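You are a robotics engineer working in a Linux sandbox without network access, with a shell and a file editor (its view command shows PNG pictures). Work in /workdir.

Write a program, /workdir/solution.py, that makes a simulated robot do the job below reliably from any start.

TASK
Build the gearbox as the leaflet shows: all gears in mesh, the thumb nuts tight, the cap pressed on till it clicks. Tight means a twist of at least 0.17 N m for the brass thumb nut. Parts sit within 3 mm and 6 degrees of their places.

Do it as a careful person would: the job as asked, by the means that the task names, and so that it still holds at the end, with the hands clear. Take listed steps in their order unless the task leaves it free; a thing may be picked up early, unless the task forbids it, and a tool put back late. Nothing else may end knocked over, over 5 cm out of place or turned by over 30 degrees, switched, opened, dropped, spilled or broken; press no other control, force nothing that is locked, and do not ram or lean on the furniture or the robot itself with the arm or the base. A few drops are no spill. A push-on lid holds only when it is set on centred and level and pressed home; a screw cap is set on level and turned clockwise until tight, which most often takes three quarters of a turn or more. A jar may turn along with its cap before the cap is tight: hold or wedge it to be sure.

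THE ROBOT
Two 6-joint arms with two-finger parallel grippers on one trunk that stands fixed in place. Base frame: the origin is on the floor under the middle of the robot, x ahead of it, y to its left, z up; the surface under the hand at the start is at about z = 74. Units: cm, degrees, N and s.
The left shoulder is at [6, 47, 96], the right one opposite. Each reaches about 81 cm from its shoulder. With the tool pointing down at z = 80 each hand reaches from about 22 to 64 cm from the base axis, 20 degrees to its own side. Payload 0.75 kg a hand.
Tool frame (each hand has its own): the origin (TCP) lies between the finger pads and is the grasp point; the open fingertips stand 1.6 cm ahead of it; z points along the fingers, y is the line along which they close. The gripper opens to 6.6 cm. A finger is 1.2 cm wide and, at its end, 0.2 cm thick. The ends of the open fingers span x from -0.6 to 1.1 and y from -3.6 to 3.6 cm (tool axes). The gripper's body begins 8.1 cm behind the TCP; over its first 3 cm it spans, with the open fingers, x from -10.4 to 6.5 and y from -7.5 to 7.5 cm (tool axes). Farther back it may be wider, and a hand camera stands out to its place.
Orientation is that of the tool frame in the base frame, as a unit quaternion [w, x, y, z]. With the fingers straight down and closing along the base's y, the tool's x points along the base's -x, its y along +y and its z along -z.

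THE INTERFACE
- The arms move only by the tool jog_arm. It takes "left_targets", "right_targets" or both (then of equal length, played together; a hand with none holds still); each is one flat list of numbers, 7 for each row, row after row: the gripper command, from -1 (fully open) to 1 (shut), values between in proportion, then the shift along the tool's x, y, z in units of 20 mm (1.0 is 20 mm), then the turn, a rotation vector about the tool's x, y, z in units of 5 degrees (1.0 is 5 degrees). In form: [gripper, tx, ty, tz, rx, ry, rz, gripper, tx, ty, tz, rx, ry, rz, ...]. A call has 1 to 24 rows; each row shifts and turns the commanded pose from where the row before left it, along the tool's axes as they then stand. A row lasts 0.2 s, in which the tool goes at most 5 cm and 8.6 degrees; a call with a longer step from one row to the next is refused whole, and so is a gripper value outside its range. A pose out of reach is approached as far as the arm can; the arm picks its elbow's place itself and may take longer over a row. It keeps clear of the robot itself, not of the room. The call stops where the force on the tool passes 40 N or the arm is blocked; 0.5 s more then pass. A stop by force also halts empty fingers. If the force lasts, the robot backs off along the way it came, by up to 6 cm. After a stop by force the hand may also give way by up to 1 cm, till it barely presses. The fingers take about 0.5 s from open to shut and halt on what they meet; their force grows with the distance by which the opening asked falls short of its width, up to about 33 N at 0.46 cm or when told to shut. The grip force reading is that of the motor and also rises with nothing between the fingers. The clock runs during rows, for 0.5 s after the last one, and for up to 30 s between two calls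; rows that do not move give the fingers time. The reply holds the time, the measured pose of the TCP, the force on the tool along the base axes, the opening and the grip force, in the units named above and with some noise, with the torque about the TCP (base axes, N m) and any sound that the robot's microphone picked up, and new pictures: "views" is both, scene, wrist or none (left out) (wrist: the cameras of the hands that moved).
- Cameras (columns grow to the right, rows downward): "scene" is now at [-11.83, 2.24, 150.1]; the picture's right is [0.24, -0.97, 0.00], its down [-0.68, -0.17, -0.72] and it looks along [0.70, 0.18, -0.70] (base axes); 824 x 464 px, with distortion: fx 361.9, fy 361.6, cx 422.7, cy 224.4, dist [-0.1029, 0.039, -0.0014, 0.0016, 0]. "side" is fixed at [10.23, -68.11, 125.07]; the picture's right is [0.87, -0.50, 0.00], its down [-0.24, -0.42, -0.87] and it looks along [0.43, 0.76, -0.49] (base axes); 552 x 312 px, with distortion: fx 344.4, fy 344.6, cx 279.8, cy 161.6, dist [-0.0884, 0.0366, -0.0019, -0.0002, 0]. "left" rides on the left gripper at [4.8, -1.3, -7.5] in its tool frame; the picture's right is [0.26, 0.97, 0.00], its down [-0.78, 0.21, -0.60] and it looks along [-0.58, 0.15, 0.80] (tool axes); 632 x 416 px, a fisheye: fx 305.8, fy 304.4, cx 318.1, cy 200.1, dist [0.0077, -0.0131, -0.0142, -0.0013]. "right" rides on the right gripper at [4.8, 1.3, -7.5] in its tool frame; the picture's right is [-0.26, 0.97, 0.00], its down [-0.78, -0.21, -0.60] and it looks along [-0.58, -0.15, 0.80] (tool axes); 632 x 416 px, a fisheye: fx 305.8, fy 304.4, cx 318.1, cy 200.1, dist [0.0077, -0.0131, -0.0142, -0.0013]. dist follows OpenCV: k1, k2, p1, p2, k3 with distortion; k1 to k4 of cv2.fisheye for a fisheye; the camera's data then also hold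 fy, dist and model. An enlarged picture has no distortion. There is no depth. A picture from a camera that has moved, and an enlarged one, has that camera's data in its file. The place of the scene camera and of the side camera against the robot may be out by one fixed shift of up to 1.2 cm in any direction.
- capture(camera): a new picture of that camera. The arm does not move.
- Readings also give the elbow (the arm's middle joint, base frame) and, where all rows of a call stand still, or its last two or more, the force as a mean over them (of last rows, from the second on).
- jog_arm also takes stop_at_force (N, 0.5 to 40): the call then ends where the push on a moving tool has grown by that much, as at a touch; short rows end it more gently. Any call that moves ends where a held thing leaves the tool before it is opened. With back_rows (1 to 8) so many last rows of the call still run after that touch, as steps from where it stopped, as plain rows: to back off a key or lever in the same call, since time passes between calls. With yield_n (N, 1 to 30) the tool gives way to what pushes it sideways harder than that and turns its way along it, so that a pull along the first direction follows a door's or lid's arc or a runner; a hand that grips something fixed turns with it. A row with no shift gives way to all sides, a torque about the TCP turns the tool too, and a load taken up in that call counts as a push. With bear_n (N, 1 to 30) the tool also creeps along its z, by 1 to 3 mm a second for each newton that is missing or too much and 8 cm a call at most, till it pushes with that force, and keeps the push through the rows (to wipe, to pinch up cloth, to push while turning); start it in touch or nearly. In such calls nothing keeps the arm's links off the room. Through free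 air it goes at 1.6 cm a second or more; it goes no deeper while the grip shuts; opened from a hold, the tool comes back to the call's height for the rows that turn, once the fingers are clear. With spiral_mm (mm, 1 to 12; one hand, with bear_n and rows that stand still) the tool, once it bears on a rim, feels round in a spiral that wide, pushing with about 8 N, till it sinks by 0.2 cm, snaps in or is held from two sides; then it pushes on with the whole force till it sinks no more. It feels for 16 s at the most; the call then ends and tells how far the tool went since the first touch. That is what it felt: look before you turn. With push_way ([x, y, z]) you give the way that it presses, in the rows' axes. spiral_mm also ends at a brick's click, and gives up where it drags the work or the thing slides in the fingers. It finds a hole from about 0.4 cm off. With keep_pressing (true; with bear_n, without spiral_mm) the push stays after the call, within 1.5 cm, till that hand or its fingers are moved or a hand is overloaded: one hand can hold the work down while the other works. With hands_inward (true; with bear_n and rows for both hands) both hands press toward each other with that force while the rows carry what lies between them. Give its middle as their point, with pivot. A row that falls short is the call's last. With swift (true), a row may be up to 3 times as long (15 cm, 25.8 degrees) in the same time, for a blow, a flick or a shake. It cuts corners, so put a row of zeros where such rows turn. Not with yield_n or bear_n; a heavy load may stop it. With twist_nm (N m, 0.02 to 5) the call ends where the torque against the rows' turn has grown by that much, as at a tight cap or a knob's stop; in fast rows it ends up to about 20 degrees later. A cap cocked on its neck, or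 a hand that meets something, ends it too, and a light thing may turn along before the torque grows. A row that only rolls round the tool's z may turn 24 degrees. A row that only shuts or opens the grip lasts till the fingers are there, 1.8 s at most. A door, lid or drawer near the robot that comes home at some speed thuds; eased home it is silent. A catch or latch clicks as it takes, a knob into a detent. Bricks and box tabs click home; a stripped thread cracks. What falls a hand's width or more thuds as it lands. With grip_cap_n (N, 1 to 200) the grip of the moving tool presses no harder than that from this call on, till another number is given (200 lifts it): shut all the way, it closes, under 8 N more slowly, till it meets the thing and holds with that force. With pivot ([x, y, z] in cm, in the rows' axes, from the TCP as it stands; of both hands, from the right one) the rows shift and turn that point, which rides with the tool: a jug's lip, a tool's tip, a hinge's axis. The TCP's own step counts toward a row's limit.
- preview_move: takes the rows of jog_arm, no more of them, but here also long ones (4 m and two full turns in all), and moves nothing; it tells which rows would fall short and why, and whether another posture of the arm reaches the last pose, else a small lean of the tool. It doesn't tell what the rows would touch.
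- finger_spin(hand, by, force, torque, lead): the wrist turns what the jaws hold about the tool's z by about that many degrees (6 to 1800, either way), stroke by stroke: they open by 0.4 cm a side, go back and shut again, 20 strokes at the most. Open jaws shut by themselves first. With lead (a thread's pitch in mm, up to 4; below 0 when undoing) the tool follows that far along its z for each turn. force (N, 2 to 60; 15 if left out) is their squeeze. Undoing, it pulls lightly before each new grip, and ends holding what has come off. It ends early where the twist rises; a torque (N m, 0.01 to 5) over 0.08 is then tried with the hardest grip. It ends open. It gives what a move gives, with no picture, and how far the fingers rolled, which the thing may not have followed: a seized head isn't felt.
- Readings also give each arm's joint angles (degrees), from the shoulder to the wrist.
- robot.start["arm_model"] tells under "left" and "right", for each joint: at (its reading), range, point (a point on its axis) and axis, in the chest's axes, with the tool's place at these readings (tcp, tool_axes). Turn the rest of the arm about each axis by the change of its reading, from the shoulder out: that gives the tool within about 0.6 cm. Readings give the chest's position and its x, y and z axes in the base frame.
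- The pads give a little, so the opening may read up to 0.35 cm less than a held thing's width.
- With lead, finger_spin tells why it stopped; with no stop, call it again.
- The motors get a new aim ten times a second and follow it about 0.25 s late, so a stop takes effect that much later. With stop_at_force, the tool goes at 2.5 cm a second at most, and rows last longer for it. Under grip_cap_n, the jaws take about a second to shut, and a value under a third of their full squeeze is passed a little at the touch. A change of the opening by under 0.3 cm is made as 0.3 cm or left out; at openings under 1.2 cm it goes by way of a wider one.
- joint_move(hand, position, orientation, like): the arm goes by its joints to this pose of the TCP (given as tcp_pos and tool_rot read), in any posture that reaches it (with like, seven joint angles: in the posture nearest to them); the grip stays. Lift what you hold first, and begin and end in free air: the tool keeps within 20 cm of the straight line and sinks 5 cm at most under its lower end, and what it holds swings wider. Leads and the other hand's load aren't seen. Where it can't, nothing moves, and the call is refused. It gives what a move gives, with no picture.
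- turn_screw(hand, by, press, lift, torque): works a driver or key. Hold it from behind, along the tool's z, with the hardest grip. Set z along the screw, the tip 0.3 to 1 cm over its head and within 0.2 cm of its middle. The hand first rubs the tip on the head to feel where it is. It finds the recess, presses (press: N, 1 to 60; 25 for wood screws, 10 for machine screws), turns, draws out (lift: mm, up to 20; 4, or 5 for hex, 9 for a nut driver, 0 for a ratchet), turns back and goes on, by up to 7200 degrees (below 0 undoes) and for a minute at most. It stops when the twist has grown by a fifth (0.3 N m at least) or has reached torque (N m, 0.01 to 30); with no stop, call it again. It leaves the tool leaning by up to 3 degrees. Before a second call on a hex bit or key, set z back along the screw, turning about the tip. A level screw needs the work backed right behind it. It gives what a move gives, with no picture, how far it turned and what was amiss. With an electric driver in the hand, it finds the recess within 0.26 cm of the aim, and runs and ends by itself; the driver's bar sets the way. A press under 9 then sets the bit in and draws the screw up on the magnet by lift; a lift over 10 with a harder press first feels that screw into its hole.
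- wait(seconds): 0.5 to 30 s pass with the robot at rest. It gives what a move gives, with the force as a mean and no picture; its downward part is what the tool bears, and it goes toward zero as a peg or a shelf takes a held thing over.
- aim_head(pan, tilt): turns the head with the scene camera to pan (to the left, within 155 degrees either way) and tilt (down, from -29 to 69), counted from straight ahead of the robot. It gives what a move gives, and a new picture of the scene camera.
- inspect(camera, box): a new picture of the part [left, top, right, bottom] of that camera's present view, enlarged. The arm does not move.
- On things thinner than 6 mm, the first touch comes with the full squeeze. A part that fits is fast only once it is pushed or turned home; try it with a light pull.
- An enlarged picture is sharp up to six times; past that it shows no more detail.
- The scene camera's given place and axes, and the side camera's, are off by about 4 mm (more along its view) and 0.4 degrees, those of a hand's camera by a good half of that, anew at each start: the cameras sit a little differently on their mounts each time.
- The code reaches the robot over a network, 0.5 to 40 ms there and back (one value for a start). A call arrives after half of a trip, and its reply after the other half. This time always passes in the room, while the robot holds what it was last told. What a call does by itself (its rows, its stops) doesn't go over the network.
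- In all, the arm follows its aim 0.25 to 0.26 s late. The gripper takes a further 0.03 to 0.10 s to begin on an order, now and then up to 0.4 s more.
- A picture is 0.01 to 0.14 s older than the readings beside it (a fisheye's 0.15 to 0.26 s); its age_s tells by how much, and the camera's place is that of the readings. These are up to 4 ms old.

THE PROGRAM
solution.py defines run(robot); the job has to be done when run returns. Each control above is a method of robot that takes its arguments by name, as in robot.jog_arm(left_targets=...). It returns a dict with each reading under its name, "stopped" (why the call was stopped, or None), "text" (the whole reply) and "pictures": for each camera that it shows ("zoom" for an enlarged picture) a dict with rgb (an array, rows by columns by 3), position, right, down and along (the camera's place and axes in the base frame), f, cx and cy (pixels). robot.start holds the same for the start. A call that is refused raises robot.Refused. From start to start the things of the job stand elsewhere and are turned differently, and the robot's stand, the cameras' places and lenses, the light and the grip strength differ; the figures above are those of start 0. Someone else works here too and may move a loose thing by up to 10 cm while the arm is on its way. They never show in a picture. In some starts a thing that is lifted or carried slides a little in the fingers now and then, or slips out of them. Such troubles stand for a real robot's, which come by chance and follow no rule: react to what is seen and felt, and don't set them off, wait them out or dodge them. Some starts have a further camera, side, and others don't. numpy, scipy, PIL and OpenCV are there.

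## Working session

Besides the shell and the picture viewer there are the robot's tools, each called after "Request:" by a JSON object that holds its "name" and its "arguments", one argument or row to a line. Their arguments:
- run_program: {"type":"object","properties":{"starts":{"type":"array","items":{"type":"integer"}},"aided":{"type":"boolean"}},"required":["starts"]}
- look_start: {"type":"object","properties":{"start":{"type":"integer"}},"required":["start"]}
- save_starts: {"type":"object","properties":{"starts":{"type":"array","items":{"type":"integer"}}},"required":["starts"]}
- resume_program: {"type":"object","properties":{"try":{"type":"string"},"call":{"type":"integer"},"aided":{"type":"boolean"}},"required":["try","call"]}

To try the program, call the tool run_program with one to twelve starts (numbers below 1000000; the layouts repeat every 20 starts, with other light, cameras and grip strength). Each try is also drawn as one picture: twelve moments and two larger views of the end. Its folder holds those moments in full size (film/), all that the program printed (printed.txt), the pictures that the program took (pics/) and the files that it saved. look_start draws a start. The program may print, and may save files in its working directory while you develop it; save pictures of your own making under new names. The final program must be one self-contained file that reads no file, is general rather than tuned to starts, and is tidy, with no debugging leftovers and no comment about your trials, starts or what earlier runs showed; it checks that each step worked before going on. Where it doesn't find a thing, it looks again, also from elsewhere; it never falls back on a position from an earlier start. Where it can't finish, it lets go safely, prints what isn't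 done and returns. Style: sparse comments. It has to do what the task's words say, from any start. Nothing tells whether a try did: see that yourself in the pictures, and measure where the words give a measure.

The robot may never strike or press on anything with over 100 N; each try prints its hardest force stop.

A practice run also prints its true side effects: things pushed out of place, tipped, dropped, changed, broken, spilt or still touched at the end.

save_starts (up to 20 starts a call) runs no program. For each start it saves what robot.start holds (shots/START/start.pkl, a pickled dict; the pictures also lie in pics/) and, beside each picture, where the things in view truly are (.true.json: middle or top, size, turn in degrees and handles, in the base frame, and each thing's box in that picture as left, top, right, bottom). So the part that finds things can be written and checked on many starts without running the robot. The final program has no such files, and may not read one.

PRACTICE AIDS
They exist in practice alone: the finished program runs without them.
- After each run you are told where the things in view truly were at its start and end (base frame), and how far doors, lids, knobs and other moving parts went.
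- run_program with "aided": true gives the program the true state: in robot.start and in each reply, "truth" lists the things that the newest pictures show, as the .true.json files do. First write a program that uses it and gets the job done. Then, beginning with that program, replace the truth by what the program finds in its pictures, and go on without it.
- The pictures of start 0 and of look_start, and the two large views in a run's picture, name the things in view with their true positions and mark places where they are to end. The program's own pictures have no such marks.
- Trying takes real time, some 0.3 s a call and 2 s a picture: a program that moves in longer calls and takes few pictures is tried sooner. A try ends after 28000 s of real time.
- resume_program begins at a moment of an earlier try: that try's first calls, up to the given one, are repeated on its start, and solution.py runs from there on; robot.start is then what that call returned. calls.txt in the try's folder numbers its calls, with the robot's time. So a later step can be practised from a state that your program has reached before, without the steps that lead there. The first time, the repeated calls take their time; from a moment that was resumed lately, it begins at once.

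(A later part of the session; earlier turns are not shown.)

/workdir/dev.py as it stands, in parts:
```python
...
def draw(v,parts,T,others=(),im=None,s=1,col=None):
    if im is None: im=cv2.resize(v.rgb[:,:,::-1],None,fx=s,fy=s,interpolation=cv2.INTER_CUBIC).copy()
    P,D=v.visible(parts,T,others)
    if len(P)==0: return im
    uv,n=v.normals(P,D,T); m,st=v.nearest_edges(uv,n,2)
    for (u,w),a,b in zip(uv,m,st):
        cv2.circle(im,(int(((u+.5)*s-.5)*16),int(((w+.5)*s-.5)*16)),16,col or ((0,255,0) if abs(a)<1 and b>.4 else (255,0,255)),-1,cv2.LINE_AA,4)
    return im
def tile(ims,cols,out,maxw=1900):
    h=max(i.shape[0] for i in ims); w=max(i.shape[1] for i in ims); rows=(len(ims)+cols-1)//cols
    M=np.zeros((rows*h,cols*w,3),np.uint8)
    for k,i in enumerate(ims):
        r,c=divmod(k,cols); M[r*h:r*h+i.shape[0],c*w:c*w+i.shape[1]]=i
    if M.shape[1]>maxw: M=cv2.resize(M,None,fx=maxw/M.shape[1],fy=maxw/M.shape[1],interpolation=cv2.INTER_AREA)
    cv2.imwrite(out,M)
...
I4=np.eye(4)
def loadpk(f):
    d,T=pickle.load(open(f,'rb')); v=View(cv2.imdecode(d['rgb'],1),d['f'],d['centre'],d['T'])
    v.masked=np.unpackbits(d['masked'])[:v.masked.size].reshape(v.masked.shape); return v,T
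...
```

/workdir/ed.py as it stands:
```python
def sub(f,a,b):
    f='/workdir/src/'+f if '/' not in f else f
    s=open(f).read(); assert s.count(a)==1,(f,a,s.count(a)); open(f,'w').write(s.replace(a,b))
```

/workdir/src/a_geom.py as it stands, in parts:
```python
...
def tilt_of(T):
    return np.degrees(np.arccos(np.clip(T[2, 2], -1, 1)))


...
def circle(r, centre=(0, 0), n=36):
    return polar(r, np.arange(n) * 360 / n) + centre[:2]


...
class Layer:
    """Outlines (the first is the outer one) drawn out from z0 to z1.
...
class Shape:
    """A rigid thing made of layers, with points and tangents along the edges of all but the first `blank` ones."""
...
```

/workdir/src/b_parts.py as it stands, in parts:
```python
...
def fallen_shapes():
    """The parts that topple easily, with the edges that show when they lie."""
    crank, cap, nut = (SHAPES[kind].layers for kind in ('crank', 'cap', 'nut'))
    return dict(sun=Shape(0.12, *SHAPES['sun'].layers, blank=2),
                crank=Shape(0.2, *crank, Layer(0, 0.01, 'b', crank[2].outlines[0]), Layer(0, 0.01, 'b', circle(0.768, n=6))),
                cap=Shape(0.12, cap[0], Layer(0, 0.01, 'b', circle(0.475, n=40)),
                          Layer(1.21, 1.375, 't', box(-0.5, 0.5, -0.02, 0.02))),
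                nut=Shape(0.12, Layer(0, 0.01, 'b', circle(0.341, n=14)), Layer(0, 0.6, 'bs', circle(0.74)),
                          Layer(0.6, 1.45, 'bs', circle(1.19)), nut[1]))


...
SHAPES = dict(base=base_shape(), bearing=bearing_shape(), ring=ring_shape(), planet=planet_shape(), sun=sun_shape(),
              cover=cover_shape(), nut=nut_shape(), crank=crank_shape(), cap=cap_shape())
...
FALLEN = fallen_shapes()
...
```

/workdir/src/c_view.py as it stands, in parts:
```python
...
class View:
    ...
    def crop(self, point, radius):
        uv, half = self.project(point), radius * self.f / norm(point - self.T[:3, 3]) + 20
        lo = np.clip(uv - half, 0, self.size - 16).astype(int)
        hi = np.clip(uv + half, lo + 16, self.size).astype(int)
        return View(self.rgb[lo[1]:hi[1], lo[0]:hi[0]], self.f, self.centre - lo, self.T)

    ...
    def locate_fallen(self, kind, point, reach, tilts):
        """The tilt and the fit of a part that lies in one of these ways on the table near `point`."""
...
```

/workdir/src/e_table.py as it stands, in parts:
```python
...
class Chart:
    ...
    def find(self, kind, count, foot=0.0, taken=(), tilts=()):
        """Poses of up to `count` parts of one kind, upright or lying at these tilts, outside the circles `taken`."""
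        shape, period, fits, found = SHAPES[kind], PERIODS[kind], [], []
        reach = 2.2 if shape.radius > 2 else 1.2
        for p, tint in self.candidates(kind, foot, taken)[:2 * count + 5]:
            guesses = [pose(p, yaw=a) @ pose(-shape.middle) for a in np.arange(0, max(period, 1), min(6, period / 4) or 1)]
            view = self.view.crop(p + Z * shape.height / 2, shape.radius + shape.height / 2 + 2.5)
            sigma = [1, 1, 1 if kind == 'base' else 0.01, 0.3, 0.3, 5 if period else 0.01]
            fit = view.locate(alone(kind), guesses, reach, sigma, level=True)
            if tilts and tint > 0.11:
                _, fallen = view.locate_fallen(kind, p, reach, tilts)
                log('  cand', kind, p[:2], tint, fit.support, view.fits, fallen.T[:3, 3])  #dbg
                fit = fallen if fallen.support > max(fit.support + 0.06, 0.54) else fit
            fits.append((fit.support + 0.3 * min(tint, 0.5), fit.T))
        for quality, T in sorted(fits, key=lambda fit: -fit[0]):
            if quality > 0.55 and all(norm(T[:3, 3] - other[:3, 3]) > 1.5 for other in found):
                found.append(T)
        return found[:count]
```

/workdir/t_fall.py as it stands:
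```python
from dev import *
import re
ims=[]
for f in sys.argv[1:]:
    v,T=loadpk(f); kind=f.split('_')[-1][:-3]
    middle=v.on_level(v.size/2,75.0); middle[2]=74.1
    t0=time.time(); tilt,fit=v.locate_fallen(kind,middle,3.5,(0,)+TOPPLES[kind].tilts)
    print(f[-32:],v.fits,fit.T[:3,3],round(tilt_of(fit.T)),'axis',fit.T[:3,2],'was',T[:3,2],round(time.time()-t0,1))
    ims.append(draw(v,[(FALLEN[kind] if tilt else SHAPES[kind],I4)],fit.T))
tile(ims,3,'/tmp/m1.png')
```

```bash
cd /workdir; cat > t_cap.py <<'E'
from dev import *
fs=['056_start101/s/0284','056_start108/s/0327','056_start114/s/0268']
ims=[]
for f in fs:
    v,T=loadpk('runs/'+f+'_fallen_cap.pk'); middle=np.r_[T[:2,3],T[2,3]]
    for r in (0.42,0.45,0.475,0.5,0.53):
        FALLEN['cap']=Shape(0.12,SHAPES['cap'].layers[0],Layer(0,0.01,'b',circle(r,n=40)),FALLEN['cap'].layers[2])
        _,fit=v.locate_fallen('cap',middle,2,(180,)); print(f,r,round(fit.support,2),fit.T[:3,3],tilt_of(fit.T))
        if r==0.475: ims.append(draw(v.crop(fit.T[:3,3],1.5),[(FALLEN['cap'],I4)],fit.T,s=3))
tile(ims,3,'/tmp/m1.png')
E
python3 t_cap.py
```

```text
056_start101/s/0284 0.42 0.65 [36.3   9.12 75.51] 179.48263108464408
056_start101/s/0284 0.45 0.58 [36.3   9.12 75.51] 179.6405646841801
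056_start101/s/0284 0.475 0.66 [36.3   9.12 75.52] 179.54368792759445
056_start101/s/0284 0.5 0.83 [36.3   9.11 75.49] 179.7627104763684
056_start101/s/0284 0.53 0.54 [36.3   9.12 75.51] 179.6007628758967
056_start108/s/0327 0.42 0.63 [54.88 12.62 75.4 ] 179.79907924912533
056_start108/s/0327 0.45 0.66 [54.88 12.62 75.4 ] 179.84431586047435
056_start108/s/0327 0.475 0.7 [54.88 12.62 75.41] 179.84619497576966
056_start108/s/0327 0.5 0.87 [54.89 12.62 75.38] 179.86689172980442
056_start108/s/0327 0.53 0.58 [54.88 12.62 75.4 ] 179.84663986148186
056_start114/s/0268 0.42 0.6 [41.49 -0.61 75.61] 179.67655790077524
056_start114/s/0268 0.45 0.62 [41.49 -0.61 75.62] 179.7139324004506
056_start114/s/0268 0.475 0.66 [41.49 -0.61 75.63] 179.68243696372005
056_start114/s/0268 0.5 0.83 [41.5  -0.62 75.59] 179.72870173480356
056_start114/s/0268 0.53 0.55 [41.49 -0.61 75.61] 179.70422849068314
```

View /tmp/m1.png

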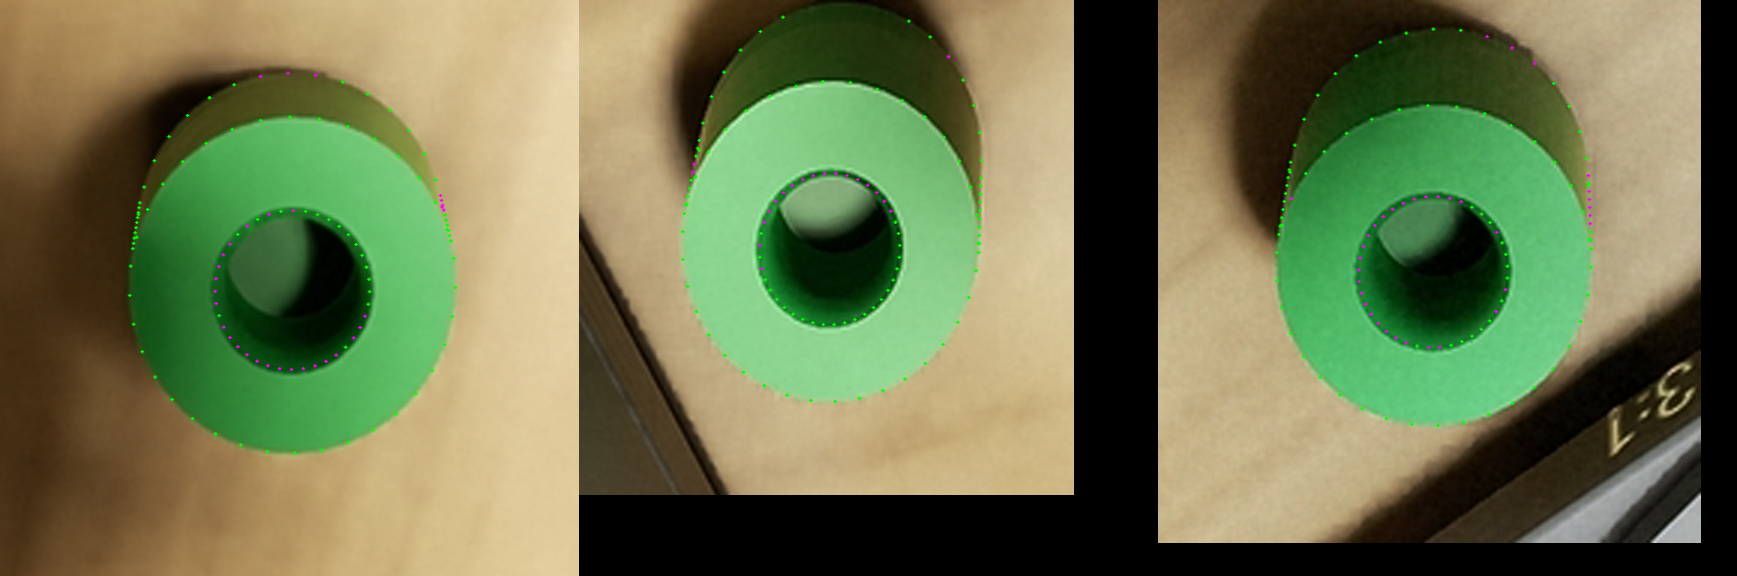

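```bash
cd /workdir; python3 - <<'E'
from ed import sub
sub('b_parts.py',"circle(0.475, n=40)),","circle(0.5, n=40)),")
sub('e_table.py',"fit = fallen if fallen.support > max(fit.support + 0.06, 0.54) else fit","fit = fallen if fallen.support > max(fit.support + 0.06, sure - min(tint / 2, 0.2)) else fit")
sub('e_table.py',"reach = 2.2 if shape.radius > 2 else 1.2","reach, sure = (2.2, 0.68) if shape.radius > 2 else (1.2, 0.78)")
E
python3 t_fall.py runs/05[56]_start1*/s/*fallen_cap.pk | cut -c1-150; grep -n "FAILED\|STOPPED" runs/056_start101/log.txt | cut -c1-200; sed -n '/^187 /,/^210 /p' runs/056_start114/log.txt | grep -v "line\|cand" | cut -c1-400
```

```text
55_start102/s/0145_fallen_cap.pk {0: 0.83, 90: 0.3, 180: 0.59} [ 61.42 -14.58  74.02] 0 axis [-0.01  0.    1.  ] was [-0.01  0.    1.  ] 0.4
55_start102/s/0148_fallen_cap.pk {0: 0.82, 90: 0.4, 180: 0.55} [ 61.39 -14.47  74.  ] 0 axis [-0. -0.  1.] was [-0. -0.  1.] 0.3
55_start102/s/0172_fallen_cap.pk {0: 0.37, 90: 0.59, 180: 0.24} [35.71 -5.95 75.11] 87 axis [ 0.86 -0.51  0.06] was [-0.87  0.49 -0.  ] 0.4
55_start102/s/0175_fallen_cap.pk {0: 0.39, 90: 0.59, 180: 0.22} [35.69 -5.97 75.07] 89 axis [ 0.88 -0.48  0.02] was [ 0.87 -0.49  0.01] 0.3
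55_start102/s/0199_fallen_cap.pk {0: 0.8, 90: 0.28, 180: 0.57} [36.   -5.95 74.07] 0 axis [-0. -0.  1.] was [-0. -0.  1.] 0.3
55_start102/s/0211_fallen_cap.pk {0: 0.8, 90: 0.35, 180: 0.55} [35.99 -5.93 74.07] 0 axis [-0. -0.  1.] was [-0. -0.  1.] 0.3
55_start105/s/0106_fallen_cap.pk {0: 0.83, 90: 0.28, 180: 0.57} [ 53.94 -10.06  74.14] 0 axis [-0. -0.  1.] was [-0. -0.  1.] 0.3
55_start105/s/0109_fallen_cap.pk {0: 0.85, 90: 0.27, 180: 0.57} [ 53.93 -10.04  74.13] 0 axis [ 0.   -0.01  1.  ] was [ 0.   -0.01  1.  ] 0.3
55_start105/s/0132_fallen_cap.pk {0: 0.35, 90: 0.6, 180: 0.19} [34.06 -5.59 74.94] 91 axis [ 0.85 -0.53 -0.02] was [-0.85  0.53 -0.  ] 0.4
55_start105/s/0135_fallen_cap.pk {0: 0.39, 90: 0.55, 180: 0.28} [34.02 -5.7  75.24] 89 axis [ 0.85 -0.52  0.03] was [ 0.85 -0.52  0.  ] 0.3
55_start105/s/0152_fallen_cap.pk {0: 0.78, 90: 0.32, 180: 0.57} [35.2  -4.73 74.24] 0 axis [-0. -0.  1.] was [-0. -0.  1.] 0.4
55_start105/s/0164_fallen_cap.pk {0: 0.79, 90: 0.32, 180: 0.56} [35.17 -4.71 74.23] 0 axis [-0. -0.  1.] was [-0. -0.  1.] 0.4
56_start101/s/0258_fallen_cap.pk {0: 0.25, 90: 0.77, 180: 0.23} [35.61  6.69 75.13] 90 axis [-0.43 -0.9   0.  ] was [ 0.43  0.9  -0.  ] 0.4
56_start101/s/0261_fallen_cap.pk {0: 0.21, 90: 0.78, 180: 0.24} [35.62  6.6  75.16] 90 axis [-0.43 -0.9   0.  ] was [ 0.43  0.9  -0.  ] 0.3
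56_start101/s/0284_fallen_cap.pk {0: 0.79, 90: 0.24, 180: 0.83} [36.3   9.11 75.48] 180 axis [ 0. -0. -1.] was [-0.    0.01  1.  ] 0.4
56_start103/s/0343_fallen_cap.pk {0: 0.27, 90: 0.6, 180: 0.21} [36.57 -0.5  75.21] 90 axis [-0.39 -0.92  0.  ] was [-0.39 -0.92  0.  ] 0.4
56_start103/s/0346_fallen_cap.pk {0: 0.3, 90: 0.69, 180: 0.22} [36.56 -0.52 75.18] 90 axis [-0.39 -0.92  0.01] was [-0.39 -0.92  0.01] 0.4
56_start103/s/0367_fallen_cap.pk {0: 0.81, 90: 0.28, 180: 0.55} [39.82 -7.85 74.25] 0 axis [-0.01  0.    1.  ] was [-0.01  0.    1.  ] 0.4
56_start108/s/0327_fallen_cap.pk {0: 0.82, 90: 0.47, 180: 0.87} [54.89 12.62 75.38] 180 axis [ 0. -0. -1.] was [-0.  0.  1.] 0.3
56_start114/s/0268_fallen_cap.pk {0: 0.76, 90: 0.31, 180: 0.83} [41.5  -0.62 75.58] 180 axis [-0.   -0.01 -1.  ] was [0.   0.01 1.  ] 0.3
604:625 833 FAILED it failed again and again
769:731 981   STOPPED jog_arm stopped in row 7 (right hand): the force on the tool passed its limit at 48 N (the readings are from after the stop); the commanded pose is now the measured one
838:773 1045 FAILED it failed again and again
187 216  find_base 0.76 0.76 [-0.01  0.    0.01  0.03 -0.02 -0.02] [-0.01  0.    0.01  0.03 -0.02 -0.02]
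187 216 survey [('ring', [52.6, 28.0]), ('cover', [51.7, -21.0]), ('crank', [31.2, 4.8]), ('planet', [39.4, -11.2]), ('planet', [40.3, 23.5]), ('planet', [33.7, 29.3]), ('bearing', [32.2, -7.6]), ('bearing', [32.2, -13.0]), ('bearing', [32.3, -18.4]), ('bearing', [32.3, -23.8]), ('cap', [37.1, -4.7]), ('nut', [59.9, -9.1]), ('nut', [30.4, -3.3]), ('nut', [48.8, -36.6])]
187 216 ===== crank
187 216 PICK crank [31.2   4.84 74.16] cost 0.34 left lean 0.0 stretch 48.95 45.26
187 216  travel left [31.49  4.94 80.41] level 80.4
190 230  spot crank 0.68 [ 0.01 -0.2   0.1  -0.01  0.02 -0.08]
201 239  dip [ 2.47 -4.04  6.4 ]
210 246  dip [ 1.37 -4.74  6.35]
```

```bash
cd /workdir && ls && cat mkfinal.sh && sh mkfinal.sh; wc -l solution.py src/*
```

```text
__pycache__
arm0.py
bak
body.py
body1.py
body_ease.py
body_fresh.py
data
dbg.py
dev.py
ed.py
kin.py
lg.sh
lint.py
mk0.sh
mkfinal.sh
mon.txt
mont.py
pics
runs
shapes_p.py
shots
solution.py
src
st1.py
st10.py
st2.py
st3.py
st4.py
st5.py
st6.py
st7.py
st8.py
st9.py
start0
t1.py
t10.py
t11.py
t12.py
t13.py
t14.py
t15.py
t16.py
t17.py
t18.py
t19.py
t2.py
t20.py
t21.py
t22.py
t23.py
t24.py
t25.py
t26.py
t27.py
t3.py
t30.py
t31.py
t32.py
t33.py
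t4.py
t5.py
t6.py
t7.py
t8.py
t9.py
t_cap.py
t_fall.py
t_nut.py
t_pano.py
v
cat src/*.py | grep -v '#dbg$' > solution.py
python3 -m py_compile solution.py && python3 lint.py
unused arg hides eye
undefined set()
2036 lines; longest 125 ; >125: 0
  2035 solution.py
   193 src/a_geom.py
   129 src/b_parts.py
   191 src/c_view.py
   301 src/d_arm.py
   105 src/e_table.py
    67 src/f_rig.py
   539 src/g_bench.py
   555 src/h_job.py
  4115 total
```

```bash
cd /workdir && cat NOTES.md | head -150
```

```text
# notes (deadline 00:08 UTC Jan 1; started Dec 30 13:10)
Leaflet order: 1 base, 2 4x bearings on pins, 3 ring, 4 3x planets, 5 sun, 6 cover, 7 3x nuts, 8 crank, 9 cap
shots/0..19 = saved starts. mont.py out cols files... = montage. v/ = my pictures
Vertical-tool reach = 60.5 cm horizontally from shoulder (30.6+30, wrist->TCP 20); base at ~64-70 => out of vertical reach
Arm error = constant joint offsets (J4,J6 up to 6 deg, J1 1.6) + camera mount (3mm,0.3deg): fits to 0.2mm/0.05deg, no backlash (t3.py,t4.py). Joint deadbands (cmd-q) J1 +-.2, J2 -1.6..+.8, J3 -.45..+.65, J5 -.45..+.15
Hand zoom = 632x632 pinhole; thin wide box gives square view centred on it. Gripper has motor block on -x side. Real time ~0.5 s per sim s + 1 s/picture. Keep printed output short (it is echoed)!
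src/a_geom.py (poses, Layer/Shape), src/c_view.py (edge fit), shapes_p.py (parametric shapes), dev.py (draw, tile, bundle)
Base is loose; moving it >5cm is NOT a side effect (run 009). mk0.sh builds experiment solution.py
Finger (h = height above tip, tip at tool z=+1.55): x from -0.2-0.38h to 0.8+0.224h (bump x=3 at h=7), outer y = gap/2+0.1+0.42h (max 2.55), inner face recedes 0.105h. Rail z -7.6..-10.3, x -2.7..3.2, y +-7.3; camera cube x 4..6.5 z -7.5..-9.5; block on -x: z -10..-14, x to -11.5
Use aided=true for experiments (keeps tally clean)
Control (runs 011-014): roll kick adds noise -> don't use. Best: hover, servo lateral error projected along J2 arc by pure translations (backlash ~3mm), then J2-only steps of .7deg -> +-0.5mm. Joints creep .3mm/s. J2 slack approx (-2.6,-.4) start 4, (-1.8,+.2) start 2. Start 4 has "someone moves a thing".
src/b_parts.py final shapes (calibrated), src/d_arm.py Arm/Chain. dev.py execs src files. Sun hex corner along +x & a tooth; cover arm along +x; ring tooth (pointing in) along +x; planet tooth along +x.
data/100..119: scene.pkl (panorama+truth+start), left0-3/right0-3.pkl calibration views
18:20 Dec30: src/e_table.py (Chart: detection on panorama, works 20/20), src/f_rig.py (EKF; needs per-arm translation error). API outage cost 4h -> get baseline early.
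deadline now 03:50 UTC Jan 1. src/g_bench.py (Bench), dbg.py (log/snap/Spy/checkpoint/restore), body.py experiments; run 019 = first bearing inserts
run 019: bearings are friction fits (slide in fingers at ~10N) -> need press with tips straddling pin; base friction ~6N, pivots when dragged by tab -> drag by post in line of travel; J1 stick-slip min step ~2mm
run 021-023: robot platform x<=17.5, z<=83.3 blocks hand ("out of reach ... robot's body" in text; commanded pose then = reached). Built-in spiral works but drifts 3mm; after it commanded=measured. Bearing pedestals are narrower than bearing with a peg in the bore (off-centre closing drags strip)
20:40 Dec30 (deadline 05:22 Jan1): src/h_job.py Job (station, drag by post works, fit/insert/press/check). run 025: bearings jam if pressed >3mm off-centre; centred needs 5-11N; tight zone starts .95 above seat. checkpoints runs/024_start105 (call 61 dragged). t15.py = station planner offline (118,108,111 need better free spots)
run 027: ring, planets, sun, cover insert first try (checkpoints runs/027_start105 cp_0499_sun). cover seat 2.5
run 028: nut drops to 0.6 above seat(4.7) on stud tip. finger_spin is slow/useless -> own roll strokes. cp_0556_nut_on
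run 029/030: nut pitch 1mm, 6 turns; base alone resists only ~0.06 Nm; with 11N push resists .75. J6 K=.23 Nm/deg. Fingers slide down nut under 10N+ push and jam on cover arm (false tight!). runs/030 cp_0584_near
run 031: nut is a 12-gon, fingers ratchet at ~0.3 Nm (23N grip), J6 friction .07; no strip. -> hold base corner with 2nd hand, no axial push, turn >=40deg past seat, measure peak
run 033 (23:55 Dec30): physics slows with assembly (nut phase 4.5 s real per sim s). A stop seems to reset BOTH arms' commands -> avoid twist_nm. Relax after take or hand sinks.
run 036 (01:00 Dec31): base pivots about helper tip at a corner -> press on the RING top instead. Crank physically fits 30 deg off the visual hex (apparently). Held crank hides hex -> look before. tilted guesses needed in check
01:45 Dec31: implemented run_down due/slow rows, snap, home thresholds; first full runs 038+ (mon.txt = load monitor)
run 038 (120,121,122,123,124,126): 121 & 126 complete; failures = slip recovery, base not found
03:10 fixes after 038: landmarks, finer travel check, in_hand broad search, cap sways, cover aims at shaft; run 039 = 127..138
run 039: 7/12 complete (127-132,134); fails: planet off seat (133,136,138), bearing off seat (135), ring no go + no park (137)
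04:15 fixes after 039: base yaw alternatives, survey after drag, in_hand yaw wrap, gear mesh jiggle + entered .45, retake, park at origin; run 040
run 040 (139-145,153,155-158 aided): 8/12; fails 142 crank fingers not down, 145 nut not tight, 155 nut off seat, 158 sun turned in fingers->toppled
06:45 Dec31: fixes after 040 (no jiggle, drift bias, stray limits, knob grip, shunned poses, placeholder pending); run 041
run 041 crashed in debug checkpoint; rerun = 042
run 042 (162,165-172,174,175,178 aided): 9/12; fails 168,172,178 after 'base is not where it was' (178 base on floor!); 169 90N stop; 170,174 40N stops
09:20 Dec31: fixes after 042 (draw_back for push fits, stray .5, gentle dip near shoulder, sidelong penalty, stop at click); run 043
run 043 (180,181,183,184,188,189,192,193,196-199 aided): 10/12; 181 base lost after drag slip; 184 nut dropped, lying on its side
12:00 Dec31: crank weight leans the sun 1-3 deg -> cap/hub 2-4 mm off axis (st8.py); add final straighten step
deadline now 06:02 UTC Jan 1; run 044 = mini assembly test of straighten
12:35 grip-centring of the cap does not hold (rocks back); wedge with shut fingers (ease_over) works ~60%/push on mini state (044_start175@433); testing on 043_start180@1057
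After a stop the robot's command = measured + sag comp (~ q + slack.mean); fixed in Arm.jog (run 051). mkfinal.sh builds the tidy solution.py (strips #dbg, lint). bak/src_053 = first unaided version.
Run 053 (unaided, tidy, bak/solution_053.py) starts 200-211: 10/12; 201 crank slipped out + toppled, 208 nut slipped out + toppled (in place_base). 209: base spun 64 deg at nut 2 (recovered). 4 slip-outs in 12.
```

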